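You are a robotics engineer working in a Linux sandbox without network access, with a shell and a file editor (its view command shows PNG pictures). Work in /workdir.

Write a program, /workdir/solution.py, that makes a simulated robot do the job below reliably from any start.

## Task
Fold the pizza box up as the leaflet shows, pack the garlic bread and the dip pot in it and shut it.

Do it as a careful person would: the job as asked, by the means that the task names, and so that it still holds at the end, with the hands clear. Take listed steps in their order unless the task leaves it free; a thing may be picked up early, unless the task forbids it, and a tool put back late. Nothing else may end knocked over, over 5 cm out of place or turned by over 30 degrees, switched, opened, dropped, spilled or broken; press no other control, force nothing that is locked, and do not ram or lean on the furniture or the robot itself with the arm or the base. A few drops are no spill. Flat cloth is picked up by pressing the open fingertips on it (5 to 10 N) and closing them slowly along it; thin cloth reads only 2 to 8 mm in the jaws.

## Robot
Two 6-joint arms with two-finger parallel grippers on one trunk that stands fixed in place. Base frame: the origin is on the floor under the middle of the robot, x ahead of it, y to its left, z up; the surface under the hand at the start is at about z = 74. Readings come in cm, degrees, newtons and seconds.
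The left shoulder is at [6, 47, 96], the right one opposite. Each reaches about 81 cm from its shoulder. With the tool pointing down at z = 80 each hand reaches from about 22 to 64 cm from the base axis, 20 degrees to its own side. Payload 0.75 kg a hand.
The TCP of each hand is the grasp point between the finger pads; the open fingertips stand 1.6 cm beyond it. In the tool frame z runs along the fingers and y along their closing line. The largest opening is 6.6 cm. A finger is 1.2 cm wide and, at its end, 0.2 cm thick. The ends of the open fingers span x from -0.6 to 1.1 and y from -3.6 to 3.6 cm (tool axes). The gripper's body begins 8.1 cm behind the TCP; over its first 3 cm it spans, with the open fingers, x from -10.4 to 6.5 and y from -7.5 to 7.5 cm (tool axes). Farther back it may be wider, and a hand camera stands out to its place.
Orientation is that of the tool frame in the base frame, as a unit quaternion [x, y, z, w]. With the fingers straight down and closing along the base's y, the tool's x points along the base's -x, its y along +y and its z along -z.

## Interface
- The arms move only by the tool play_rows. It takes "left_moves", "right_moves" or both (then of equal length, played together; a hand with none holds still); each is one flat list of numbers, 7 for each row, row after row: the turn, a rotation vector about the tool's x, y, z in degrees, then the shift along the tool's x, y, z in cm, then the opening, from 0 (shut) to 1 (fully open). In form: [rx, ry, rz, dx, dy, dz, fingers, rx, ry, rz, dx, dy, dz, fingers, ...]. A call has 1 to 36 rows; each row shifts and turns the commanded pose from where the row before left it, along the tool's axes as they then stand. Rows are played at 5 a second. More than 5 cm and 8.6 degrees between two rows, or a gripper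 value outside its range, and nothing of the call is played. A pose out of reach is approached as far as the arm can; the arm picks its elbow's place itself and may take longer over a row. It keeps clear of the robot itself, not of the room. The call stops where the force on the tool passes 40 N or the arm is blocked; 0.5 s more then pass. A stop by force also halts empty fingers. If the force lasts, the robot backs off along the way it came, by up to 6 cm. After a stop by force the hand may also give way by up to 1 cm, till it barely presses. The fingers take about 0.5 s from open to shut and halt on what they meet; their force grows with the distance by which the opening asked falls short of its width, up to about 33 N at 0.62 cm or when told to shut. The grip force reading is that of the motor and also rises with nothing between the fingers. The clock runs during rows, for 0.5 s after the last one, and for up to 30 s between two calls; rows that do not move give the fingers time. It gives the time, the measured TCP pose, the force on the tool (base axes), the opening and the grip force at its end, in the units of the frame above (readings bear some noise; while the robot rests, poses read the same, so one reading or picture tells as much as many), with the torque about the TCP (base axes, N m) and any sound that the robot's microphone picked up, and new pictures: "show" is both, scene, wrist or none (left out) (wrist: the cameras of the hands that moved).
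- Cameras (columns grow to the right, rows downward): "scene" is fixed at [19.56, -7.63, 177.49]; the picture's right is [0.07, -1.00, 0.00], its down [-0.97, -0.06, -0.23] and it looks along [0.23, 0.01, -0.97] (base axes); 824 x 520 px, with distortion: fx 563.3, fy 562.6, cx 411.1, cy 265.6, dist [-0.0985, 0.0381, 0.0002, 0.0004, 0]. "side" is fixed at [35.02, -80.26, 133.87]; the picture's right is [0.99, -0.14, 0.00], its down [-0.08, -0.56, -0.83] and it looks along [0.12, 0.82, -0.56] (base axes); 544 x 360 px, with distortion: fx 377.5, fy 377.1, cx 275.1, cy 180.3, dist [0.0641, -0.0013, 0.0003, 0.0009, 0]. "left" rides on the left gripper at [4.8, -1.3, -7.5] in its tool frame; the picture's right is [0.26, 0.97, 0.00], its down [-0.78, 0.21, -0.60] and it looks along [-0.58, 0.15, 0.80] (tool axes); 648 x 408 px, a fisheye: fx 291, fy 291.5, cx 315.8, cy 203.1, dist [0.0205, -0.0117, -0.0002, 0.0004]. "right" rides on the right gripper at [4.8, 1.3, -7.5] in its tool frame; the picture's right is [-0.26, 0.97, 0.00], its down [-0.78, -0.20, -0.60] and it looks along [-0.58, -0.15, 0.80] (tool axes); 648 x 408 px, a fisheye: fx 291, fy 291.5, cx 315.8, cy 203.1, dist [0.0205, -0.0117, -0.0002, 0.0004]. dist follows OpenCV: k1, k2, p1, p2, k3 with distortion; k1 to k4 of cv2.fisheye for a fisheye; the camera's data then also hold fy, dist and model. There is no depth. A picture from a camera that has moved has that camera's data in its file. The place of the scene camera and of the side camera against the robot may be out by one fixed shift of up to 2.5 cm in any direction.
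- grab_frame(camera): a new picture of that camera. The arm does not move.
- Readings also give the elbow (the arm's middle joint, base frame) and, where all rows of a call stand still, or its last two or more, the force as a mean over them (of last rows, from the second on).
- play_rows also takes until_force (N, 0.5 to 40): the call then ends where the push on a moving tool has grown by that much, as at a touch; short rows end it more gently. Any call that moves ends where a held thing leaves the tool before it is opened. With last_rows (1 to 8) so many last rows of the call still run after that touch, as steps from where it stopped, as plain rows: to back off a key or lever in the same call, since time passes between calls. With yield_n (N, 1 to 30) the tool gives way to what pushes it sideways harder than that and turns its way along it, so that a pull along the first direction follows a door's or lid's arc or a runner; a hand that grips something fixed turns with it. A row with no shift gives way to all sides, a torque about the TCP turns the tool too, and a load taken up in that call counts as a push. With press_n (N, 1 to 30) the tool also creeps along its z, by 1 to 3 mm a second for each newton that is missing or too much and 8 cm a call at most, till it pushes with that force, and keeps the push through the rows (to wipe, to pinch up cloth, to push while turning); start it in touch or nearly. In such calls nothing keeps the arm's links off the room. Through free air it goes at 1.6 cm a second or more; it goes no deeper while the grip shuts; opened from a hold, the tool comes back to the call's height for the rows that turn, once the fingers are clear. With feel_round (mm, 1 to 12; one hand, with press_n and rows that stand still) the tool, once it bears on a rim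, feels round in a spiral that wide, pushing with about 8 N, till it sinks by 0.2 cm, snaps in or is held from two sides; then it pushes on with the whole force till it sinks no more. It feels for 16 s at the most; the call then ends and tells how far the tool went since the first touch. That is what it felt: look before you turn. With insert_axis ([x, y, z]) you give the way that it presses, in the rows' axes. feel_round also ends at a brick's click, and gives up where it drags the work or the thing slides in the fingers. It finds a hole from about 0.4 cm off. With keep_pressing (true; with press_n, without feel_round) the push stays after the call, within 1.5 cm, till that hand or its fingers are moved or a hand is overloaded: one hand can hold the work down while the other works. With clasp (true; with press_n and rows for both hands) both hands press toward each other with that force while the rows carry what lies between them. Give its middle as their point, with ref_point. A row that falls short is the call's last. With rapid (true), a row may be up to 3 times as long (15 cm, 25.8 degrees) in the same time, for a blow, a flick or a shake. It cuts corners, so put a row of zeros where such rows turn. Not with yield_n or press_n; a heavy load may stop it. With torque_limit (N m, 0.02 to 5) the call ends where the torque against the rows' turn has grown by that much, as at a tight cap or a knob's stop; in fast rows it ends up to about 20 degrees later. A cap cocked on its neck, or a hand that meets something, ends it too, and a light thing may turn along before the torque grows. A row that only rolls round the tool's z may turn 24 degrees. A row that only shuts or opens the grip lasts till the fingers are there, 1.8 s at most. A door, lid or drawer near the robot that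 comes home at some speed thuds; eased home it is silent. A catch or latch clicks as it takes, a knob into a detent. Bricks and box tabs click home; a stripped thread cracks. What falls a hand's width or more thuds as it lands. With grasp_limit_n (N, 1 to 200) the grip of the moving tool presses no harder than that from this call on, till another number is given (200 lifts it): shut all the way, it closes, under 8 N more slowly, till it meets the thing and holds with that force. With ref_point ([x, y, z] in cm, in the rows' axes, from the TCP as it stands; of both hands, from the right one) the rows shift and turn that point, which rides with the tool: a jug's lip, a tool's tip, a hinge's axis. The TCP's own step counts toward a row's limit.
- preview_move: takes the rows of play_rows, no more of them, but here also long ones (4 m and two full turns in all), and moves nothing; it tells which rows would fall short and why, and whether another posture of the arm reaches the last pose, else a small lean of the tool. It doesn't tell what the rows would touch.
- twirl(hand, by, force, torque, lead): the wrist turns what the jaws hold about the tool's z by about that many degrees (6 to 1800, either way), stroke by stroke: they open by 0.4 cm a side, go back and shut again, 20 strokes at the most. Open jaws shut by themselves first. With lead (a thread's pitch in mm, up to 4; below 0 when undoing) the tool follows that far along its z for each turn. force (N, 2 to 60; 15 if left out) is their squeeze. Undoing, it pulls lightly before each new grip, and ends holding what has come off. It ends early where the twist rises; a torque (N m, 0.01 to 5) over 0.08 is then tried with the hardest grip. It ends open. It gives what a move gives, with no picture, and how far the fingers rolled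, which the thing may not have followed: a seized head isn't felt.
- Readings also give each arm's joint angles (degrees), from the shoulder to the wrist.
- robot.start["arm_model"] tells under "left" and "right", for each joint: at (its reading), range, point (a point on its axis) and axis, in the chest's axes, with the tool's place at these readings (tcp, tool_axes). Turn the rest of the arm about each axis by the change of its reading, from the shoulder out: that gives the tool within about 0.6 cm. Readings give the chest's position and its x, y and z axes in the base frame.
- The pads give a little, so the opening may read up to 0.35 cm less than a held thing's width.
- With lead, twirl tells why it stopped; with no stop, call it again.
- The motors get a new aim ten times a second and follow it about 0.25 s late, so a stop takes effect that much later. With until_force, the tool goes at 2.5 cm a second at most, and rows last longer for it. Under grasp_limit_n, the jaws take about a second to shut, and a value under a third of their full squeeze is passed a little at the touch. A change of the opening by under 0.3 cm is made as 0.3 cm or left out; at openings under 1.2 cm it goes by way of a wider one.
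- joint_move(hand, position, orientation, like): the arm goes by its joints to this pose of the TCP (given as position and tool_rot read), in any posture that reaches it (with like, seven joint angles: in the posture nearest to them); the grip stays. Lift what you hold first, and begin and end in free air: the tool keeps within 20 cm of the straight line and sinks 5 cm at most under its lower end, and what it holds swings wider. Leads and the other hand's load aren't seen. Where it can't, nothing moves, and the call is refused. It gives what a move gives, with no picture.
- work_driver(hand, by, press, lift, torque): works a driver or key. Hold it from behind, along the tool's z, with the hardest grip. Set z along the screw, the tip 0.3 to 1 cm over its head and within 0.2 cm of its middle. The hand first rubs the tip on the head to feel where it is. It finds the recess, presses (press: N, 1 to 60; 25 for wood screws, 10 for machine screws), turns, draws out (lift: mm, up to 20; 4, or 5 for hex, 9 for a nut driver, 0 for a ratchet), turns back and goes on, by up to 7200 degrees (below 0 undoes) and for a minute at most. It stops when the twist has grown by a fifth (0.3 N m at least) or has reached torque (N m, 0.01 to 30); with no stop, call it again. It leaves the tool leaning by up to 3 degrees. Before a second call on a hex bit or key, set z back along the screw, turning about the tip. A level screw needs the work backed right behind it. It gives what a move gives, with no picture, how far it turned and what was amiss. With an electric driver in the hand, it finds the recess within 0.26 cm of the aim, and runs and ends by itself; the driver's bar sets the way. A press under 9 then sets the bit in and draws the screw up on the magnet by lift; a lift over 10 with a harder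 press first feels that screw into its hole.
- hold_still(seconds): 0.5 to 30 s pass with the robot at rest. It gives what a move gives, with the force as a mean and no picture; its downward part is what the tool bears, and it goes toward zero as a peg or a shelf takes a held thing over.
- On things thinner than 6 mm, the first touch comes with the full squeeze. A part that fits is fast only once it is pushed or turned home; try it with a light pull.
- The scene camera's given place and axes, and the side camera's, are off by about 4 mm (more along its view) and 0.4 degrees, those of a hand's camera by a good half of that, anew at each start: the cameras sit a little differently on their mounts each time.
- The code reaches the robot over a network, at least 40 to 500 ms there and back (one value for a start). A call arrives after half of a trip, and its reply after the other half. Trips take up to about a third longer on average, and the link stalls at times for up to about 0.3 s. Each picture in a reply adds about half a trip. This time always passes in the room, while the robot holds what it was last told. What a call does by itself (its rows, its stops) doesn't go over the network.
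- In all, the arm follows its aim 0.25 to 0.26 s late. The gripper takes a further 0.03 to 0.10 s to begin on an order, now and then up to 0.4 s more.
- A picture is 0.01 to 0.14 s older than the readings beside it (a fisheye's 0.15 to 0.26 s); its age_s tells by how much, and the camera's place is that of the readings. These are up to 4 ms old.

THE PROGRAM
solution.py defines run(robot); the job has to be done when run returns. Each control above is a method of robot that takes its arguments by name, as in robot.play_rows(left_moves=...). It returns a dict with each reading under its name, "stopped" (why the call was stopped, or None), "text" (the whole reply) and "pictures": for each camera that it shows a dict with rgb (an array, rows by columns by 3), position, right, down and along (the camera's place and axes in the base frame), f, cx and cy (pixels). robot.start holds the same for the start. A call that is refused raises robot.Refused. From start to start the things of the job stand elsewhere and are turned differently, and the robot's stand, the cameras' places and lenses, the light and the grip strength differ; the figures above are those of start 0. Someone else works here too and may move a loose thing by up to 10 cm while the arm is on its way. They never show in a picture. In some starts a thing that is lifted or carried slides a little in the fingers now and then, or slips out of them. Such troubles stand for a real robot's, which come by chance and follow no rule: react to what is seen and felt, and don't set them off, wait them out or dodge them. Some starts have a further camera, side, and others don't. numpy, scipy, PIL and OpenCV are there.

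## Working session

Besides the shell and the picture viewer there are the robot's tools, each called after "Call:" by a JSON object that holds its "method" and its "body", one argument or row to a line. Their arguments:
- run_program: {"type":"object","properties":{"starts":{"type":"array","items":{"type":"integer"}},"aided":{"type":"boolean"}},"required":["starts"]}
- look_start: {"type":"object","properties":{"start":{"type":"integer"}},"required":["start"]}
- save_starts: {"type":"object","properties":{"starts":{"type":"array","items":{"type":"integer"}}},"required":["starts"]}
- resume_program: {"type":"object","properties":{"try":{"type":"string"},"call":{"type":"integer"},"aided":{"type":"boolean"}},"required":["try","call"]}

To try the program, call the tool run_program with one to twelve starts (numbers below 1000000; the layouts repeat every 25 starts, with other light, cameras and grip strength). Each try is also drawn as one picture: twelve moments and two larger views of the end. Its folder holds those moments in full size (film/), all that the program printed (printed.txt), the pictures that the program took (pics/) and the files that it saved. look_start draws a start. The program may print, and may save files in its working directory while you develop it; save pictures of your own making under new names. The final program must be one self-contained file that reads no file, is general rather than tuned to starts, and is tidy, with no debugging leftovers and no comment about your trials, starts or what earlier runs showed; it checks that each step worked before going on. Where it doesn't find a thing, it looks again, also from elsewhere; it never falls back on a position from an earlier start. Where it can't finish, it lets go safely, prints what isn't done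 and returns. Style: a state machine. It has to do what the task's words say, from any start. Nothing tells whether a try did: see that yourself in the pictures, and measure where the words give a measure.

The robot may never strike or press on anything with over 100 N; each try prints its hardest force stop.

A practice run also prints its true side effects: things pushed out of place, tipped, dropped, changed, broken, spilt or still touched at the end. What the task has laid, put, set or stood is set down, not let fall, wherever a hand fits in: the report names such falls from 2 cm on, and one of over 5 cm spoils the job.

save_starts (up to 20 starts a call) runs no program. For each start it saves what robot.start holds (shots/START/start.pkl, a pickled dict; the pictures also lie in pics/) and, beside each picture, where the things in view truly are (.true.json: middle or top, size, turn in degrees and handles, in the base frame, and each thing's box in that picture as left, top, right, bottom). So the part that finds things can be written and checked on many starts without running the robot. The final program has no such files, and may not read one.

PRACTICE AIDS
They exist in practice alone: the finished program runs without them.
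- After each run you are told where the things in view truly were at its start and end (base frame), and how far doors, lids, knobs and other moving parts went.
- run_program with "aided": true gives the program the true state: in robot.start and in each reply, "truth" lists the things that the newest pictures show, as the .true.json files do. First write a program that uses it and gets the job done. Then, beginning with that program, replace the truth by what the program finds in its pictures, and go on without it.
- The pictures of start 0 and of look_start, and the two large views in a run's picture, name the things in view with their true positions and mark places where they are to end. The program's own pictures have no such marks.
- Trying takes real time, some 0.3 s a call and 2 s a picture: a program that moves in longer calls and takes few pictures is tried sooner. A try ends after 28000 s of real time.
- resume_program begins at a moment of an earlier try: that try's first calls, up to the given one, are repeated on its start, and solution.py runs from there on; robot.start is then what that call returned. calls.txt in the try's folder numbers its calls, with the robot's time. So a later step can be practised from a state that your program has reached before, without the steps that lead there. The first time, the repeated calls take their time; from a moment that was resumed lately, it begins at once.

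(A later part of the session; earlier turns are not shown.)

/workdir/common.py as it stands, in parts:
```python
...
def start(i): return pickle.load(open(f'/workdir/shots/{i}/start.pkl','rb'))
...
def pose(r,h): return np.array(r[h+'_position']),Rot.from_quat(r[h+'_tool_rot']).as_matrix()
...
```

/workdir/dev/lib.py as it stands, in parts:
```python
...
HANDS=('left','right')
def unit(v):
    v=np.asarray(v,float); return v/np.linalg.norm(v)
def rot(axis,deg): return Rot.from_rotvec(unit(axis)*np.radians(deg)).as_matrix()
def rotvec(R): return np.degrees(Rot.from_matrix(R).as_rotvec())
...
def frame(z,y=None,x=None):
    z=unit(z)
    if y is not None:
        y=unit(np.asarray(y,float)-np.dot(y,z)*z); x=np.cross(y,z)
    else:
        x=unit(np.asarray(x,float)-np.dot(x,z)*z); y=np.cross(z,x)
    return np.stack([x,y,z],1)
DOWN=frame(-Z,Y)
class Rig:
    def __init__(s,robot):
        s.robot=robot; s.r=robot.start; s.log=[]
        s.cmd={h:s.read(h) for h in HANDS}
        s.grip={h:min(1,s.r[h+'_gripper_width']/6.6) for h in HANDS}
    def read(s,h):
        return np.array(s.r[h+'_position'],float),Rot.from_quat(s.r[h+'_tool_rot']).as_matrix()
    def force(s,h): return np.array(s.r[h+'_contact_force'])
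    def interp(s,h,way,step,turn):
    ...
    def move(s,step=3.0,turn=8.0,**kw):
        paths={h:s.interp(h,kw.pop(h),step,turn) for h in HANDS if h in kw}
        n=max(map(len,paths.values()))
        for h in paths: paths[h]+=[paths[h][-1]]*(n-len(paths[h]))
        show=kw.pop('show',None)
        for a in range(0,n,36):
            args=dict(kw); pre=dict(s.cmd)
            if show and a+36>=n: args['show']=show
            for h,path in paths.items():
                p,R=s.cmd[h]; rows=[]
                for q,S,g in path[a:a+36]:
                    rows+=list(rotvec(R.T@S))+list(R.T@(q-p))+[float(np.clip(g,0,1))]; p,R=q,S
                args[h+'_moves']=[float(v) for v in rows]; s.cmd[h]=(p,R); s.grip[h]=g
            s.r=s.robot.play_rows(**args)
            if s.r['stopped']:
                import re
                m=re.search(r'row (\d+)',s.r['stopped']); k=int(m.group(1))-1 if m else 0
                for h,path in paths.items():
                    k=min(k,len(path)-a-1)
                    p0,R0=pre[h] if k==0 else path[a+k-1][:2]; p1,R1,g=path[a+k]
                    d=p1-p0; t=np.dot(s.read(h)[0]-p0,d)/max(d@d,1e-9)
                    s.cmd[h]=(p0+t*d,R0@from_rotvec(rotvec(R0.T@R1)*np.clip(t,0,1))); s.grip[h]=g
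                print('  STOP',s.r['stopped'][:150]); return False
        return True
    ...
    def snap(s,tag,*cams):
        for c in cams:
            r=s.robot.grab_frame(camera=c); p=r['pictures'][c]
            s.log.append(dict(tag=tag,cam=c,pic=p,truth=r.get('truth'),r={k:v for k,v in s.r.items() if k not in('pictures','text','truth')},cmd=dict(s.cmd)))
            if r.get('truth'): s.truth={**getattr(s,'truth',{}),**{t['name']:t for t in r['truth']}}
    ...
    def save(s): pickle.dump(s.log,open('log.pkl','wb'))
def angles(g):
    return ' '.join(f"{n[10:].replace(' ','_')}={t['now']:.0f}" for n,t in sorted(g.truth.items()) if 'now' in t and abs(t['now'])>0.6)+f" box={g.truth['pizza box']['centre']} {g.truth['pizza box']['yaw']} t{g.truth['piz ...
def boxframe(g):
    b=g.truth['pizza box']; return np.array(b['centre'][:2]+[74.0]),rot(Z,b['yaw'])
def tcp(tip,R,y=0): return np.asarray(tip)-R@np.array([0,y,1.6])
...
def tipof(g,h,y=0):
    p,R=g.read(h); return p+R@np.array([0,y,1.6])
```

View /workdir/m1.png

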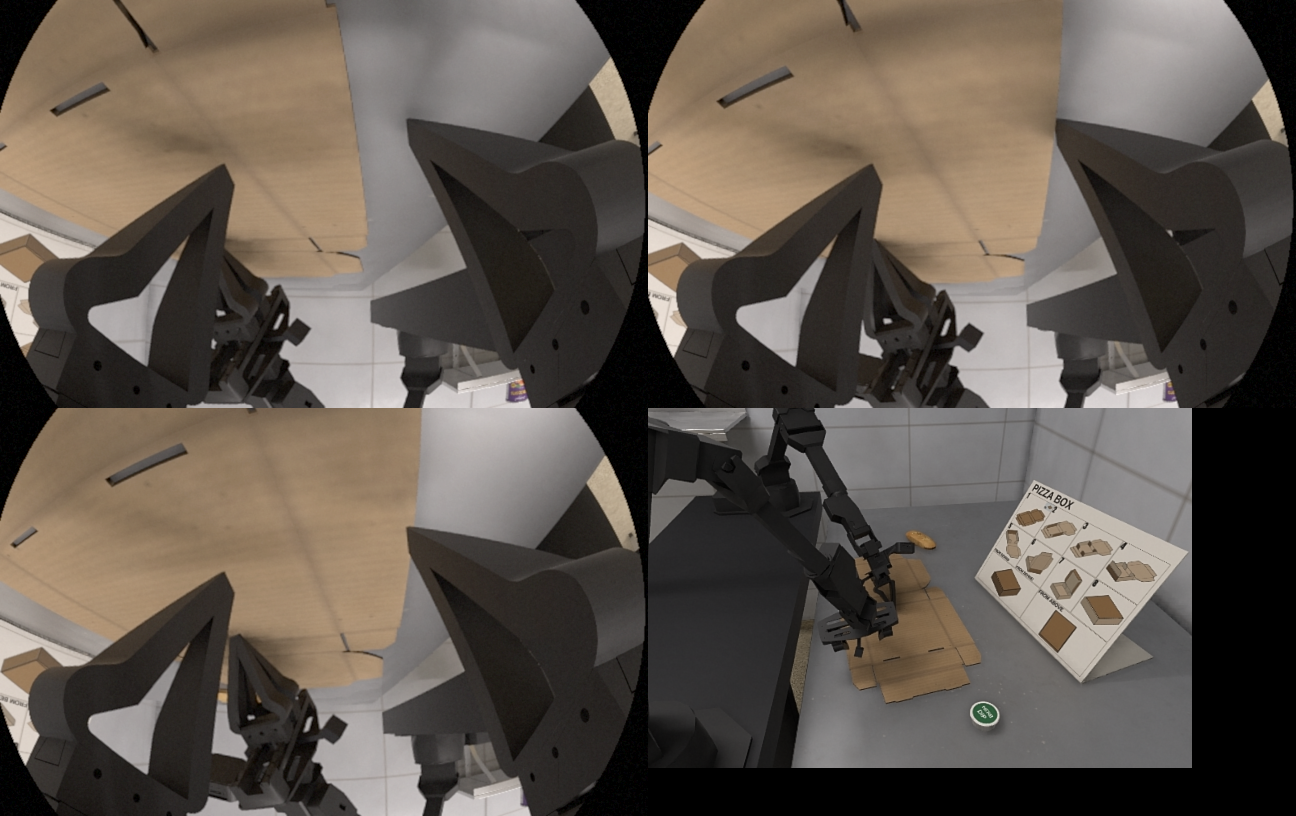

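```bash
cd /workdir; python3 - <<'E'
s=open('dev/lib.py').read()
s=s.replace("s.robot=robot; s.r=robot.start; s.log=[]","s.robot=Counter(robot); s.r=robot.start; s.log=[]")
s=s.replace("class Rig:","""class Counter:
    def __init__(s,r): s.r=r; s.n=0
    def __getattr__(s,a):
        f=getattr(s.r,a)
        if not callable(f) or a=='Refused': return f
        def call(**k):
            s.n+=1; return f(**k)
        return call
class Rig:
    def ckpt(s,name):
        pickle.dump(dict(n=s.robot.n,st={k:v for k,v in s.__dict__.items() if k not in('robot','log')}),open(f'ck_{name}.pkl','wb')); print('CKPT',name,s.robot.n)
    def load(s,run,name):
        import glob
        d=pickle.load(open(glob.glob(f'/workdir/runs/{run}*/ck_{name}.pkl')[0],'rb')); s.__dict__.update(d['st']); s.robot.n=d['n']""")
s=s.replace("            if s.r['stopped']:","            if s.r.get('truth'): s.truth={**getattr(s,'truth',{}),**{t['name']:t for t in s.r['truth']}}\n            if s.r['stopped']:")
open('dev/lib.py','w').write(s)
E
cat > dev/e2.py <<'E'
def run(robot):
    g=Rig(robot); g.truth={t['name']:t for t in robot.start['truth']}
    o,B=boxframe(g); W=lambda u,v,w: o+B@np.array([u,v,w]); U,V=B[:,0],B[:,1]
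    def st(tag,h='right',y=0):
        print(tag,(tipof(g,h,y)-o)@B,'e',(g.read(h)[0]-g.cmd[h][0])@B,angles(g))
    RL=frame(-Z-0.6*V+0.3*U,x=-U)
    RR=frame(-Z+0.6*V+0.15*U,y=U)
    if RR[1,0]>0: RR=RR@rot(Z,180)
    s=np.sign(RR[:,1]@U); yl=-3.4*s
    g.move(left=[(tcp(W(0,8,10),RL),RL,0),(tcp(W(0,8,1.5),RL),RL,0)],right=[(tcp(W(-15,-3,10),RR,yl),RR,1),(tcp(W(-15,-3,1),RR,yl),RR,1)])
    g.move(step=.5,left=[(g.cmd['left'][0]-3.6*Z,None)]); g.snap('a','scene'); st('hold','left'); print(g.force('left'))
    g.move(step=.5,right=[(g.cmd['right'][0]-0.8*Z,None)]); st('touch',y=yl); g.ckpt('a')
    for i in range(4):
        g.move(step=0.25,right=[(g.cmd['right'][0]+0.75*U,None)]); st('push',y=yl)
    g.snap('t','right'); g.ckpt('b')
    for i in range(6):
        g.move(step=0.25,right=[(g.cmd['right'][0]+0.1*U+0.6*Z,None)]); st('lift',y=yl)
    g.snap('t','right');st('lift',y=yl)
    g.save()
E
cat dev/lib.py dev/e2.py > solution.py
```

```text
(no output)
```

Call:
{"method": "run_program", "body": {
  "starts": [0],
  "aided": true
}}

```text
start 0: the program ran to its end; ended at 21 s after 16 calls; force stops 1, the hardest at 40 N; side effects: pizza box is still touched; picture: runs/008_start0/film.png
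truly, at the start (base frame, cm): pizza box middle [40.5, -10.1, 74.1], turned 8.0 degrees; garlic bread middle [51.2, 33.2, 75.2], turned 118.0 degrees; pizza box inside top [40.5, -9.9, 74.3], turned 8.0 degrees; dip pot middle [52.6, -38.2, 75.1], turned -71.0 degrees; pizza box lid middle [37.2, 13.4, 74.1], turned to 0.0 degrees (shut 90.0, open 0.0); pizza box left front ear middle [30.7, -23.8, 74.1], turned to -0.0 degrees (shut 90.0, open 0.0); pizza box back wall middle [38.8, 1.9, 74.1], turned to -0.0 degrees (shut 90.0, open 0.0); pizza box left lid wing middle [26.6, 12.3, 74.1], turned to 0.0 degrees (shut 90.0, open 0.0); pizza box front wall middle [42.2, -22.1, 74.1], turned to -0.0 degrees (shut 90.0, open 0.0); pizza box wall top middle [42.6, -24.9, 74.1], turned to -0.0 degrees (shut 90.0, open 0.0); pizza box inner wall middle [43.0, -27.6, 74.1], turned to 0.0 degrees (shut 90.0, open 0.0); pizza box left back ear middle [27.3, 0.3, 74.1], turned to 0.0 degrees (shut 90.0, open 0.0); pizza box left side middle [29.0, -11.7, 74.1], turned to 0.0 degrees (shut 90.0, open 0.0); pizza box right lid wing middle [47.7, 15.2, 74.1], turned to 0.0 degrees (shut 90.0, open 0.0); pizza box lid flap middle [35.7, 24.5, 74.1], turned to 0.0 degrees (shut 90.0, open 0.0); pizza box right back ear middle [50.3, 3.5, 74.1], turned to 0.0 degrees (shut 90.0, open 0.0)
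truly, at the end (base frame, cm): pizza box middle [40.9, -10.8, 74.1], turned 8.0 degrees; garlic bread middle [51.2, 33.2, 75.2], turned 118.0 degrees; pizza box inside top [40.9, -10.6, 74.3], turned 8.0 degrees; dip pot middle [52.6, -38.2, 75.1], turned -71.0 degrees; pizza box back wall middle [39.2, 1.2, 74.1], turned to -0.0 degrees (shut 90.0, open 0.0); pizza box left side middle [29.4, -12.4, 74.2], turned to 0.0 degrees (shut 90.0, open 0.0); pizza box left front ear middle [31.2, -24.6, 74.2], turned to 0.0 degrees (shut 90.0, open 0.0); pizza box left back ear middle [27.8, -0.5, 74.2], turned to 0.0 degrees (shut 90.0, open 0.0); pizza box right back ear middle [50.7, 2.8, 74.2], turned to 0.0 degrees (shut 90.0, open 0.0); pizza box right side middle [52.4, -9.1, 74.2], turned to 0.0 degrees (shut 90.0, open 0.0); pizza box front wall middle [42.7, -22.8, 74.2], turned to 0.0 degrees (shut 90.0, open 0.0); pizza box lid middle [37.6, 12.7, 74.1], turned to 0.0 degrees (shut 90.0, open 0.0); pizza box wall top middle [43.1, -25.6, 74.2], turned to -0.0 degrees (shut 90.0, open 0.0); pizza box left lid wing middle [27.0, 11.5, 74.2], turned to 0.0 degrees (shut 90.0, open 0.0); pizza box inner wall middle [43.5, -28.3, 74.2], turned to -0.0 degrees (shut 90.0, open 0.0); pizza box right lid wing middle [48.0, 14.5, 74.2], turned to 0.0 degrees (shut 90.0, open 0.0)
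truly, parts that move: pizza box lid turns from 90 (shut) to 0 (open) degrees: 0 at the start, 0 to 0 on the way, 0 at the end; pizza box left front ear turns from 90 (shut) to 0 (open) degrees: -0 at the start, -0 to -0 on the way, 0 at the end; pizza box back wall turns from 90 (shut) to 0 (open) degrees: -0 at the start, -0 to -0 on the way, -0 at the end; pizza box left lid wing turns from 90 (shut) to 0 (open) degrees: 0 at the start, 0 to 0 on the way, 0 at the end; pizza box front wall turns from 90 (shut) to 0 (open) degrees: -0 at the start, -0 to -0 on the way, 0 at the end; pizza box wall top turns from 90 (shut) to 0 (open) degrees: -0 at the start, -0 to -0 on the way, -0 at the end; pizza box inner wall turns from 90 (shut) to 0 (open) degrees: 0 at the start, 0 to 0 on the way, -0 at the end; pizza box left back ear turns from 90 (shut) to 0 (open) degrees: 0 at the start, 0 to 0 on the way, 0 at the end
hold [0.52 7.07 0.65] e [ 0.49 -0.87  2.71]  box=[40.8, -10.6, 74.1] 8.0 t0
[-8.4 14.8 21.1]
touch [-14.68  -2.84   0.89] e [0.31 0.17 0.72]  box=[40.9, -10.7, 74.1] 8.0 t0
CKPT a 4
push [-14.66  -2.83   0.88] e [-0.41  0.19  0.68]  box=[40.9, -10.7, 74.1] 8.0 t0
push [-14.33  -2.74   0.91] e [-0.8   0.29  0.68]  box=[40.9, -10.7, 74.1] 8.0 t0
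push [-13.78  -2.6    0.88] e [-0.99  0.45  0.64]  box=[40.9, -10.7, 74.1] 8.0 t0
  STOP stopped in row 3 (right hand): the force on the tool passed its limit at 40 N (the readings are from after the stop); the commanded pose is now the me
push [-13.58  -2.52   0.92] e [-0.    0.5   0.64]  box=[40.9, -10.8, 74.1] 8.0 t0
CKPT b 9
lift [-13.76  -2.71   0.92] e [-0.27  0.33  0.03]  box=[40.9, -10.8, 74.1] 8.0 t0
lift [-13.84  -2.84   1.31] e [-0.43  0.25 -0.18]  box=[40.9, -10.8, 74.1] 8.0 t0
lift [-13.79  -2.91   1.81] e [-0.48  0.18 -0.28]  box=[40.9, -10.8, 74.1] 8.0 t0
lift [-13.69  -2.93   2.39] e [-0.49  0.16 -0.3 ]  box=[40.9, -10.8, 74.1] 8.0 t0
lift [-13.75  -2.98   2.9 ] e [-0.64  0.1  -0.41]  box=[40.9, -10.8, 74.1] 8.0 t0
lift [-13.72  -2.96   3.61] e [-0.7   0.12 -0.3 ]  box=[40.9, -10.8, 74.1] 8.0 t0
lift [-13.72  -2.96   3.61] e [-0.7   0.12 -0.3 ]  box=[40.9, -10.8, 74.1] 8.0 t0
```

```bash
cd /workdir; cat >> dev/lib.py <<'E'
class Kin:
    def __init__(s,m,chest=(0,0,96)):
        k=[0,1,3,4,5,6]; s.k=k
        s.at=np.array(m['at'])[k]; s.pt=np.array(m['point'])[k]+chest; s.ax=np.array([unit(m['axis'][i]) for i in k]); s.lim=np.array(m['range'])[k]
        s.p0=np.array(m['tcp'])+chest; s.R0=Rot.from_matrix(np.array(m['tool_axes']).T).as_matrix()
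    def fk(s,q,full=False):
        R=np.eye(3); t=np.zeros(3); A=[]; P=[]
        for a,c,d in zip(s.ax,s.pt,np.asarray(q)-s.at):
            A.append(R@a); P.append(R@c+t); S=rot(a,d); t=t+R@(c-S@c); R=R@S
        p=R@s.p0+t; A=np.array(A); P=np.array(P)
        J=np.vstack([np.cross(A,p-P).T,A.T])
        return (p,R@s.R0,J,P) if full else (p,R@s.R0)
    def ik(s,p,R,q):
        q=np.array(q,float)
        for _ in range(40):
            a,S,J,_=s.fk(q,True); e=np.r_[p-a,20*np.radians(rotvec(R@S.T))]
            if np.linalg.norm(e)<1e-3: break
            J=J*np.array([1,1,1,20,20,20])[:,None]
            d=np.degrees(np.linalg.solve(J.T@J+0.05*np.eye(6),J.T@e)); q+=d*min(1,15/np.abs(d).max())
        return q,np.linalg.norm(e)
E
cat > dev/e3.py <<'E'
def run(robot):
    g=Rig(robot); g.truth={t['name']:t for t in robot.start['truth']}
    rng=np.random.default_rng(0); D=[]
    K={h:Kin(robot.start['arm_model'][h]) for h in HANDS}
    def rec(): D.append(dict(r={k:v for k,v in g.r.items() if k not in('pictures','text','truth')},cmd=dict(g.cmd)))
    for h,sg in (('left',1),('right',-1)):
        ot='right' if sg>0 else 'left'
        g.move(step=4,**{ot:[([30,-sg*50,105],DOWN)],h:[([36,sg*15,100],DOWN)]})
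        for i in range(12):
            q0=np.array(g.r[h+'_joint angles'])[K[h].k]
            while True:
                z=unit([rng.uniform(-.2,.7),-sg*rng.uniform(-.1,1.2),-1]); R=frame(z,x=rot(Z,-sg*rng.uniform(-20,110))@-X)
                p=np.array([rng.uniform(32,50),sg*rng.uniform(-12,25),rng.uniform(84,90)])
                q,e=K[h].ik(p,R,q0)
                if e<.01 and q[2]>25 and q[4]>15 and abs(q[5])<170: break
            g.move(step=4,**{h:[(p,R)]}); rec()
            for j in range(3):
                q=q+rng.choice([-1,1],6)*np.array([1.5,1.5,2,4,3,4])
                g.move(step=1,turn=3,**{h:[K[h].fk(q)]}); rec()
            g.move(**{h:[(None,None)]*2}); rec()
            g.snap('w',h)
    pickle.dump(dict(D=D,model=robot.start['arm_model']),open('D.pkl','wb')); g.save()
E
cat dev/lib.py dev/e3.py > solution.py
```

```text
(no output)
```

Call:
{"method": "run_program", "body": {
  "starts": [1,8],
  "aided": true
}}

```text
start 1: the program ran to its end; ended at 184 s after 146 calls; force stops 0; side effects: none; picture: runs/009_start1/film.png
truly, at the start (base frame, cm): pizza box middle [38.6, -1.4, 74.1], turned 7.0 degrees; garlic bread middle [56.6, 39.3, 75.2], turned 115.0 degrees; pizza box inside top [38.5, -1.2, 74.3], turned 7.0 degrees; dip pot middle [41.4, -38.5, 75.1], turned 73.0 degrees; pizza box back wall middle [37.0, 10.6, 74.1], turned to -0.0 degrees (shut 90.0, open 0.0); pizza box left back ear middle [25.5, 9.0, 74.1], turned to 0.0 degrees (shut 90.0, open 0.0); pizza box lid middle [35.5, 22.1, 74.1], turned to 0.0 degrees (shut 90.0, open 0.0); pizza box left lid wing middle [24.9, 21.1, 74.1], turned to 0.0 degrees (shut 90.0, open 0.0); pizza box right back ear middle [48.5, 12.1, 74.1],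 turned to 0.0 degrees (shut 90.0, open 0.0); pizza box left side middle [27.0, -2.9, 74.1], turned to 0.0 degrees (shut 90.0, open 0.0); pizza box left front ear middle [28.7, -15.1, 74.1], turned to -0.0 degrees (shut 90.0, open 0.0); pizza box right lid wing middle [46.0, 23.8, 74.1], turned to 0.0 degrees (shut 90.0, open 0.0); pizza box front wall middle [40.1, -13.4, 74.1], turned to -0.0 degrees (shut 90.0, open 0.0); pizza box wall top middle [40.5, -16.2, 74.1], turned to -0.0 degrees (shut 90.0, open 0.0); pizza box inner wall middle [40.9, -18.9, 74.1], turned to 0.0 degrees (shut 90.0, open 0.0); pizza box right side middle [50.1, 0.1, 74.1], turned to 0.0 degrees (shut 90.0, open 0.0)
truly, at the end (base frame, cm): pizza box middle [38.6, -1.4, 74.1], turned 7.0 degrees; garlic bread middle [56.6, 39.3, 75.2], turned 115.0 degrees; pizza box inside top [38.5, -1.2, 74.3], turned 7.0 degrees; dip pot middle [41.4, -38.5, 75.1], turned 73.0 degrees; pizza box wall top middle [40.5, -16.2, 74.1], turned to -0.0 degrees (shut 90.0, open 0.0); pizza box inner wall middle [40.9, -18.9, 74.1], turned to 0.0 degrees (shut 90.0, open 0.0); pizza box front wall middle [40.1, -13.4, 74.1], turned to -0.0 degrees (shut 90.0, open 0.0); pizza box left front ear middle [28.7, -15.1, 74.1], turned to -0.0 degrees (shut 90.0, open 0.0); pizza box right front ear middle [51.7, -12.1, 74.1], turned to -0.0 degrees (shut 90.0, open 0.0); pizza box left side middle [27.0, -2.9, 74.1], turned to 0.0 degrees (shut 90.0, open 0.0); pizza box right side middle [50.1, 0.1, 74.1], turned to 0.0 degrees (shut 90.0, open 0.0); pizza box back wall middle [37.0, 10.6, 74.1], turned to -0.0 degrees (shut 90.0, open 0.0); pizza box left back ear middle [25.5, 9.0, 74.1], turned to 0.0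 degrees (shut 90.0, open 0.0); pizza box right back ear middle [48.5, 12.1, 74.1], turned to 0.0 degrees (shut 90.0, open 0.0); pizza box lid flap middle [34.0, 33.2, 74.1], turned to 0.0 degrees (shut 90.0, open 0.0); leaflet middle [73.7, -5.4, 87.3], turned -82.0 degrees
truly, parts that move: pizza box back wall turns from 90 (shut) to 0 (open) degrees: -0 at the start, -0 to -0 on the way, -0 at the end; pizza box left back ear turns from 90 (shut) to 0 (open) degrees: 0 at the start, 0 to 0 on the way, 0 at the end; pizza box lid turns from 90 (shut) to 0 (open) degrees: 0 at the start, 0 to 0 on the way, 0 at the end; pizza box left lid wing turns from 90 (shut) to 0 (open) degrees: 0 at the start, 0 to 0 on the way, 0 at the end; pizza box right back ear turns from 90 (shut) to 0 (open) degrees: 0 at the start, 0 to 0 on the way, 0 at the end; pizza box left side turns from 90 (shut) to 0 (open) degrees: 0 at the start, 0 to 0 on the way, 0 at the end; pizza box left front ear turns from 90 (shut) to 0 (open) degrees: -0 at the start, -0 to -0 on the way, -0 at the end; pizza box right lid wing turns from 90 (shut) to 0 (open) degrees: 0 at the start, 0 to 0 on the way, 0 at the end

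start 8: the program ran to its end; ended at 206 s after 146 calls; force stops 0; side effects: none; picture: runs/009_start8/film.png
truly, at the start (base frame, cm): pizza box middle [43.6, 6.7, 74.1], turned 178.0 degrees; garlic bread middle [45.6, 40.9, 75.2], turned -121.0 degrees; pizza box inside top [43.6, 6.5, 74.3], turned 178.0 degrees; dip pot middle [56.0, -35.7, 75.1], turned 123.0 degrees; pizza box right front ear middle [32.4, 19.3, 74.1], turned to -0.0 degrees (shut 90.0, open 0.0); pizza box front wall middle [44.0, 18.8, 74.1], turned to -0.0 degrees (shut 90.0, open 0.0); pizza box wall top middle [44.1, 21.6, 74.1], turned to -0.0 degrees (shut 90.0, open 0.0); pizza box inner wall middle [44.2, 24.3, 74.1], turned to 0.0 degrees (shut 90.0, open 0.0); pizza box right side middle [32.0, 7.1, 74.1], turned to 0.0 degrees (shut 90.0, open 0.0); pizza box right back ear middle [31.6, -5.0, 74.1], turned to 0.0 degrees (shut 90.0, open 0.0); pizza box left front ear middle [55.6, 18.5, 74.1], turned to -0.0 degrees (shut 90.0, open 0.0); pizza box right lid wing middle [32.2, -17.0, 74.1], turned to 0.0 degrees (shut 90.0, open 0.0); pizza box back wall middle [43.2, -5.4, 74.1], turned to -0.0 degrees (shut 90.0, open 0.0); pizza box lid middle [42.8, -17.0, 74.1], turned to 0.0 degrees (shut 90.0, open 0.0); pizza box left side middle [55.2, 6.3, 74.1], turned to 0.0 degrees (shut 90.0, open 0.0); pizza box left back ear middle [54.8, -5.8, 74.1], turned to 0.0 degrees (shut 90.0, open 0.0)
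truly, at the end (base frame, cm): pizza box middle [43.6, 6.7, 74.1], turned 178.0 degrees; garlic bread middle [45.6, 40.9, 75.2], turned -121.0 degrees; pizza box inside top [43.6, 6.5, 74.3], turned 178.0 degrees; dip pot middle [56.0, -35.7, 75.1], turned 123.0 degrees; pizza box lid middle [42.8, -17.0, 74.1], turned to 0.0 degrees (shut 90.0, open 0.0); pizza box right lid wing middle [32.2, -17.0, 74.1], turned to 0.0 degrees (shut 90.0, open 0.0); pizza box lid flap middle [42.4, -28.2, 74.1], turned to 0.0 degrees (shut 90.0, open 0.0); pizza box back wall middle [43.2, -5.4, 74.1], turned to -0.0 degrees (shut 90.0, open 0.0); pizza box right back ear middle [31.6, -5.0, 74.1], turned to 0.0 degrees (shut 90.0, open 0.0); pizza box left lid wing middle [53.4, -17.7, 74.1], turned to 0.0 degrees (shut 90.0, open 0.0); pizza box left back ear middle [54.8, -5.8, 74.1], turned to 0.0 degrees (shut 90.0, open 0.0); pizza box right side middle [32.0, 7.1, 74.1], turned to 0.0 degrees (shut 90.0, open 0.0); pizza box left side middle [55.2, 6.3, 74.1], turned to 0.0 degrees (shut 90.0, open 0.0); pizza box front wall middle [44.0, 18.8, 74.1], turned to -0.0 degrees (shut 90.0, open 0.0); pizza box right front ear middle [32.4, 19.3, 74.1], turned to -0.0 degrees (shut 90.0, open 0.0); pizza box wall top middle [44.1, 21.6, 74.1], turned to -0.0 degrees (shut 90.0, open 0.0)
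truly, parts that move: pizza box right front ear turns from 90 (shut) to 0 (open) degrees: -0 at the start, -0 to -0 on the way, -0 at the end; pizza box front wall turns from 90 (shut) to 0 (open) degrees: -0 at the start, -0 to -0 on the way, -0 at the end; pizza box wall top turns from 90 (shut) to 0 (open) degrees: -0 at the start, -0 to -0 on the way, -0 at the end; pizza box inner wall turns from 90 (shut) to 0 (open) degrees: 0 at the start, 0 to 0 on the way, 0 at the end; pizza box right side turns from 90 (shut) to 0 (open) degrees: 0 at the start, 0 to 0 on the way, 0 at the end; pizza box right back ear turns from 90 (shut) to 0 (open) degrees: 0 at the start, 0 to 0 on the way, 0 at the end; pizza box left front ear turns from 90 (shut) to 0 (open) degrees: -0 at the start, -0 to -0 on the way, -0 at the end; pizza box right lid wing turns from 90 (shut) to 0 (open) degrees: 0 at the start, 0 to 0 on the way, 0 at the end
```

```bash
ls /workdir/runs
```

```text
003_start0
004_start0
005_start0
006_start0
007_start0
008_start0
009_start1
009_start8
```

```bash
cd /workdir; cat > dev/a3.py <<'E'
import sys;sys.path+=['/workdir','/workdir/dev']
from common import *
from lib import *
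for run in ('009_start1','009_start8'):
  d=pickle.load(open(f'runs/{run}/D.pkl','rb'));D=d['D']
  for h,sl in (('left',D[:60]),('right',D[60:])):
    K=Kin(d['model'][h]);rows=[];prev=None;fe=[]
    for i,e in enumerate(sl):
        qr=np.array(e['r'][h+'_joint angles'])[K.k];p,R=pose(e['r'],h)
        fe.append(np.r_[K.fk(qr)[0]-p,rotvec(K.fk(qr)[1]@R.T)])
        qm,_=K.ik(p,R,qr);qc,_=K.ik(*e['cmd'][h],qr)
        J=K.fk(qm,True)[2].copy();J[:3]/=100
        tau=J.T@np.r_[e['r'].get(h+'_mean force',e['r'][h+'_contact_force']),e['r'][h+'_torque']]
        if prev is not None: rows.append((i%5,qc-qm,np.sign(qc-prev),tau,qm,qc-qr))
        prev=qc
    print(run,h,'fk err',np.mean(fe,0),np.std(fe,0))
    for j in range(6):
        S=[r for r in rows if r[0] in(1,2,3)]
        e=np.array([r[1][j] for r in S]);s=np.array([r[2][j] for r in S]);t=np.array([r[3][j] for r in S])
        a=np.linalg.lstsq(np.c_[s,np.ones(len(s))],e,rcond=None)[0];res=e-a[0]*s-a[1]
        k=np.polyfit(np.radians(e),t,1)
        print('  j',j,'lag %.2f bias %.2f sd %.2f'%(a[0],a[1],res.std()),'Kp %.1f off %.2f sd %.2f'%(k[0],k[1],(t-np.polyval(k,np.radians(e))).std()))
    if run[-1]=='1' and h=='left':
        for r in rows[:14]: print(r[0],r[1],r[2],r[3],r[4])
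E
python3 dev/a3.py
```

```text
009_start1 left fk err [-0.   -0.01  0.   -0.01  0.01  0.  ] [0.03 0.02 0.03 0.06 0.05 0.05]
  j 0 lag 0.18 bias 0.04 sd 0.11 Kp -85.4 off 0.32 sd 0.72
  j 1 lag 0.88 bias -0.64 sd 0.52 Kp -65.8 off 0.04 sd 1.80
  j 2 lag 0.17 bias 0.17 sd 0.54 Kp -195.7 off 0.69 sd 2.92
  j 3 lag 0.25 bias -0.24 sd 0.38 Kp -13.8 off -0.26 sd 0.35
  j 4 lag 0.30 bias -0.23 sd 0.38 Kp -53.3 off -0.34 sd 2.23
  j 5 lag 0.17 bias 0.21 sd 0.44 Kp -1.2 off -0.02 sd 0.08
1 [0.39 0.33 0.31 0.23 0.54 0.29] [1. 1. 1. 1. 1. 1.] [-0.11 -0.95 -2.43 -0.31 -1.36 -0.13] [ 52.4    3.58 126.22 -10.08  33.06  82.76]
2 [ 0.38  0.77 -0.24 -0.04  0.21  0.39] [ 1.  1. -1.  1.  1. -1.] [-0.37  0.68  4.08 -0.05  1.86 -0.03] [ 53.9    4.63 124.77  -5.81  36.4   78.67]
3 [-0.16  1.02  0.31 -0.31  0.38  0.5 ] [-1.  1.  1. -1.  1.  1.] [ 0.41 -2.23 -2.47  0.09 -1.01  0.06] [ 52.95   5.88 126.22  -9.55  39.23  82.56]
4 [-0.13  1.06  0.16 -0.22  0.37  0.35] [ 1.  1. -1. -1.  1.  1.] [ 0.28 -1.95 -1.66  0.11 -0.47  0.07] [ 52.92   5.84 126.37  -9.63  39.23  82.71]
0 [-0.21  0.73 -0.38 -0.06  0.2   0.13] [-1.  1. -1.  1. -1. -1.] [ 2.93 -0.73  3.44 -0.7   2.05 -0.09] [ 42.5   31.36 100.41  68.97  35.8  -52.44]
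1 [-0.28 -0.89 -0.08  0.04  0.22  0.29] [-1. -1. -1.  1.  1.  1.] [ 1.73  1.83  2.33 -0.71  0.41 -0.13] [ 41.07  31.48  98.11  72.88  38.78 -48.6 ]
2 [-0.29  0.63  0.28 -0.87 -0.    0.76] [-1.  1.  1. -1. -1.  1.] [-0.05 -2.22 -1.74  0.53  0.32  0.06] [ 39.58  31.45  99.75  69.79  36.   -45.07]
3 [ 0.29  0.68 -0.38  0.09  0.08  0.25] [ 1.  1. -1.  1.  1.  1.] [ 1.09 -0.68  3.36 -0.99  1.44 -0.14] [ 40.5   32.9   98.41  72.83  38.92 -40.56]
4 [ 0.26  0.64 -0.33 -0.03  0.01  0.16] [-1. -1.  1.  1. -1. -1.] [ 1.27 -0.82  2.82 -0.8   1.36 -0.12] [ 40.53  32.95  98.36  72.94  38.99 -40.47]
0 [ 0.36 -0.97 -0.81 -1.8   0.6   1.22] [ 1. -1. -1. -1. -1.  1.] [-0.89  3.69  3.19 -0.1   0.92  0.03] [45.36 30.77 93.15  0.05 27.05 52.38]
1 [-0.09 -1.67  0.21 -0.5  -0.03  0.61] [-1. -1.  1.  1. -1.  1.] [ 0.89  1.48 -3.4   0.09 -2.   -0.06] [44.31 29.97 94.13  2.75 24.68 56.99]
2 [ 0.29 -1.56 -0.02 -0.71  0.11  0.6 ] [ 1. -1.  1.  1. -1. -1.] [-0.1   1.78 -3.75  0.02 -1.99 -0.03] [45.43 28.36 96.36  6.95 21.54 53.  ]
3 [ 0.36 -0.02  0.1  -1.03  0.59  0.69] [ 1.  1.  1. -1.  1. -1.] [-0.31 -1.28 -2.6   0.08 -1.45  0.1 ] [46.86 28.32 98.24  3.27 24.06 48.91]
4 [ 0.32 -0.04  0.11 -0.8   0.49  0.47] [ 1.  1. -1. -1. -1.  1.] [-0.6  -1.23 -2.55  0.09 -1.39  0.14] [46.89 28.34 98.23  3.04 24.16 49.13]
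009_start1 right fk err [ 0.    0.    0.    0.01  0.01 -0.01] [0.03 0.02 0.04 0.06 0.05 0.06]
  j 0 lag 0.14 bias -0.06 sd 0.11 Kp -48.8 off 0.24 sd 0.86
  j 1 lag 0.84 bias -0.38 sd 0.29 Kp -67.3 off 0.40 sd 2.01
  j 2 lag 0.55 bias -0.01 sd 0.24 Kp -316.9 off 0.81 sd 2.01
  j 3 lag 0.33 bias 0.01 sd 0.42 Kp 0.3 off -0.23 sd 0.48
  j 4 lag 0.21 bias -0.08 sd 0.21 Kp -43.4 off 0.62 sd 2.36
  j 5 lag 0.31 bias -0.07 sd 0.38 Kp 2.2 off 0.01 sd 0.07
009_start8 left fk err [ 0.    0.01  0.   -0.    0.    0.01] [0.03 0.02 0.03 0.06 0.06 0.06]
  j 0 lag 0.14 bias 0.01 sd 0.12 Kp -54.1 off 0.15 sd 0.78
  j 1 lag 0.88 bias -0.86 sd 0.58 Kp -49.6 off 0.14 sd 2.01
  j 2 lag 0.33 bias 0.39 sd 0.70 Kp -109.4 off 0.71 sd 3.57
  j 3 lag 0.19 bias 0.15 sd 0.30 Kp -19.5 off -0.13 sd 0.37
  j 4 lag 0.35 bias -0.39 sd 0.44 Kp -83.3 off -0.91 sd 2.33
  j 5 lag 0.39 bias -0.15 sd 0.36 Kp -4.8 off -0.03 sd 0.08
009_start8 right fk err [-0.   -0.   -0.01 -0.   -0.   -0.01] [0.02 0.03 0.03 0.06 0.05 0.06]
  j 0 lag 0.16 bias 0.06 sd 0.13 Kp -80.5 off 0.36 sd 0.67
  j 1 lag 0.83 bias -0.27 sd 0.31 Kp -76.2 off 0.07 sd 1.57
  j 2 lag 0.42 bias 0.24 sd 0.31 Kp -194.0 off 1.32 sd 2.37
  j 3 lag 0.16 bias -0.16 sd 0.56 Kp -3.6 off -0.17 sd 0.36
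  j 4 lag 0.34 bias -0.38 sd 0.29 Kp -67.4 off -0.06 sd 1.94
  j 5 lag 0.15 bias 0.09 sd 0.59 Kp -0.6 off 0.01 sd 0.07
```

```bash
cd /workdir; cat > dev/a3.py <<'E'
import sys;sys.path+=['/workdir','/workdir/dev']
from common import *
from lib import *
from scipy.optimize import least_squares
for run in ('009_start1','009_start8'):
  d=pickle.load(open(f'runs/{run}/D.pkl','rb'));D=d['D'];s0=start(int(run[-1]))
  for h,sl in (('left',D[:60]),('right',D[60:])):
    K=Kin(d['model'][h]);rows=[];prev=None;p0,R0=pose(s0,h)
    for i,e in enumerate(sl):
        qr=np.array(e['r'][h+'_joint angles'])[K.k];p,R=pose(e['r'],h)
        qm,_=K.ik(p,R,qr);qc,_=K.ik(*e['cmd'][h],qr)
        J=K.fk(qm,True)[2].copy();Ji=np.linalg.inv(J);J[:3]/=100
        tau=J.T@np.r_[e['r'].get(h+'_mean force',e['r'][h+'_contact_force']),e['r'][h+'_torque']]
        A=np.zeros((6,6));A[:3,:3]=np.eye(3);A[3:,3:]=np.eye(3)*np.pi/180;A[:3,3:]=np.cross(np.eye(3),p-p0).T*np.pi/180
        if prev is not None and i%5 in(1,2,3): rows.append((qc-qm,np.sign(qc-prev),np.degrees(Ji@A),tau,qm))
        prev=qc
    E=np.array([r[0] for r in rows]);S=np.array([r[1] for r in rows]);G=np.array([r[2] for r in rows]);T=np.array([r[3] for r in rows])
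    f=lambda x:(E+G@x[:6]-S*x[6:12]-x[12:]*[0,1,1,0,1,0])
    x=least_squares(lambda x:np.r_[f(x).ravel(),.01*x[12:]],np.zeros(18)).x
    print(run,h,'init',x[:6],'lag',x[6:12],'bias',x[12:],'sd',f(x).std(0))
    e=E+G@x[:6]
    print('    Kp',np.array([np.polyfit(np.radians(e[:,j]),T[:,j],1)[0] for j in range(6)]),'fric',(T*S).mean(0),'sd',(T-S*(T*S).mean(0)).std(0))
    if run[-1]=='1' and h=='left':
        for k in range(0,36,2): print(e[k],S[k],T[k],rows[k][4].round())
E
python3 dev/a3.py
```

```text
009_start1 left init [ 0.05 -0.03  1.06 -1.1  -0.88 -0.23] lag [0.19 0.86 0.26 0.29 0.25 0.2 ] bias [-0.   -1.62 -0.36 -0.    0.05  0.  ] sd [0.09 0.46 0.4  0.24 0.29 0.32]
    Kp [ -96.59  -67.72 -338.58  -17.01  -27.45   -0.42] fric [-0.38 -0.88 -2.8  -0.19 -0.43 -0.03] sd [0.68 1.94 2.11 0.35 2.24 0.07]
[ 0.25 -0.8   0.11  0.36  0.42 -0.17] [1. 1. 1. 1. 1. 1.] [-0.11 -0.95 -2.43 -0.31 -1.36 -0.13] [ 52.   4. 126. -10.  33.  83.]
[-0.29 -0.12  0.1  -0.29  0.27  0.13] [-1.  1.  1. -1.  1.  1.] [ 0.41 -2.23 -2.47  0.09 -1.01  0.06] [ 53.   6. 126. -10.  39.  83.]
[-0.31 -0.43 -0.15 -0.78  0.39  0.72] [-1.  1.  1. -1. -1.  1.] [-0.05 -2.22 -1.74  0.53  0.32  0.06] [ 40.  31. 100.  70.  36. -45.]
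[-0.12 -2.76 -0.18  0.17  0.08 -0.13] [-1. -1.  1.  1. -1.  1.] [ 0.89  1.48 -3.4   0.09 -2.   -0.06] [44. 30. 94.  3. 25. 57.]
[ 0.32 -1.14 -0.25 -0.48  0.67  0.01] [ 1.  1.  1. -1.  1. -1.] [-0.31 -1.28 -2.6   0.08 -1.45  0.1 ] [47. 28. 98.  3. 24. 49.]
[ 0.06 -2.03  0.08 -0.26  0.22 -0.4 ] [ 1. -1.  1. -1.  1. -1.] [ 0.17  0.69 -3.71 -0.34 -2.11  0.13] [ 55.   2. 132. -43.  28.  16.]
[ 0.21 -1.79  0.06  0.36 -0.18 -0.4 ] [ 1. -1.  1.  1. -1. -1.] [-0.55 -2.41 -4.68 -0.2  -3.13 -0.01] [55. 47. 52.  1. 66. 59.]
[-0.12 -3.07 -0.96  0.04 -0.1  -0.04] [-1. -1. -1.  1. -1. -1.] [ 0.57  3.87  1.8  -0.09  0.15 -0.02] [55. 45. 53. 10. 66. 59.]
[-0.08 -2.94 -0.99  0.31  0.31  0.28] [-1. -1. -1.  1.  1.  1.] [ 0.53  4.88  2.68 -0.69  0.04 -0.14] [ 34.  36.  72.  41.  42. -90.]
[-0.12 -2.32  0.1   0.71 -0.   -0.29] [-1. -1.  1.  1. -1.  1.] [-1.11  2.34 -2.58  0.56 -1.22 -0.05] [ 13.  16. 121.  90.  33. -31.]
[ 0.18 -0.33 -0.61  0.57  0.38 -0.42] [ 1.  1. -1.  1.  1. -1.] [ 0.63 -0.98  3.07 -0.79  0.68 -0.06] [ 13.  17. 118.  90.  33. -39.]
[-0.2  -0.61 -0.55  0.25 -0.06 -0.26] [-1.  1. -1.  1.  1.  1.] [ 1.2   0.58  3.44 -0.12  1.46 -0.06] [ 47.   7. 125.  24.  21. -72.]
[-0.09 -0.43 -1.04 -0.43 -0.15 -0.13] [-1.  1. -1. -1. -1. -1.] [ 0.46  1.39  5.39 -0.05  3.98  0.1 ] [ 49.  45.  64.  11.  46. -69.]
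[ 0.12 -0.7  -0.81  0.34 -0.62 -0.17] [ 1.  1. -1.  1. -1. -1.] [ 0.55  0.8   4.3  -0.37  3.35 -0.09] [ 52.  45.  64.  18.  47. -69.]
[ 0.2  -3.08 -0.81  0.22  0.18 -0.21] [ 1. -1. -1.  1.  1. -1.] [-0.51  4.6   2.67 -0.98 -0.33 -0.05] [ 38.  44.  70.  56.  46. -56.]
[ 0.22 -0.39 -1.28 -0.27  0.55  0.35] [ 1.  1.  1. -1. -1.  1.] [ 1.04  3.03  5.82 -0.25  5.66 -0.01] [47. 61. 31. 18. 81. 56.]
[-0.27 -3.19 -0.89  0.4   0.38  0.18] [-1. -1. -1.  1.  1.  1.] [ 0.25  4.31  1.99 -0.43 -0.33 -0.  ] [44. 61. 27. 18. 81. 56.]
[-0.24 -0.7  -0.66  0.25 -0.38  0.36] [-1.  1. -1.  1. -1.  1.] [ 0.93  1.56  5.64 -0.19  4.33 -0.1 ] [ 41.  46.  63.   9.  56. -56.]
009_start1 right init [-0.05  0.01  0.54  0.53 -0.53  0.03] lag [0.14 0.84 0.54 0.29 0.22 0.3 ] bias [-0.   -0.99 -0.26  0.    0.08  0.  ] sd [0.1  0.27 0.22 0.38 0.21 0.37]
    Kp [ -41.84  -68.15 -344.91   -7.58  -29.89    1.77] fric [-0.15 -0.78 -3.7  -0.03 -0.62 -0.  ] sd [0.86 2.06 1.7  0.48 2.3  0.07]
009_start8 left init [ 0.17 -0.12  0.69 -0.66 -0.85 -0.13] lag [0.13 0.83 0.45 0.19 0.28 0.4 ] bias [-0.   -1.27 -0.47  0.   -0.12  0.  ] sd [0.13 0.49 0.31 0.27 0.26 0.32]
    Kp [ -54.6   -59.56 -235.21  -25.11 -183.43   -4.81] fric [-0.21 -0.97 -3.36 -0.19 -0.6  -0.04] sd [0.77 1.96 1.9  0.37 2.4  0.08]
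009_start8 right init [ 0.02 -0.04  0.89  0.84 -0.52  0.1 ] lag [0.16 0.82 0.41 0.12 0.31 0.07] bias [-0.   -1.03 -0.19  0.    0.    0.  ] sd [0.11 0.31 0.31 0.34 0.3  0.36]
    Kp [ -79.06  -77.67 -192.34  -10.29  -59.59   -2.48] fric [-0.09 -0.97 -2.67 -0.08 -0.51 -0.01] sd [0.73 1.65 1.48 0.35 1.96 0.07]
```

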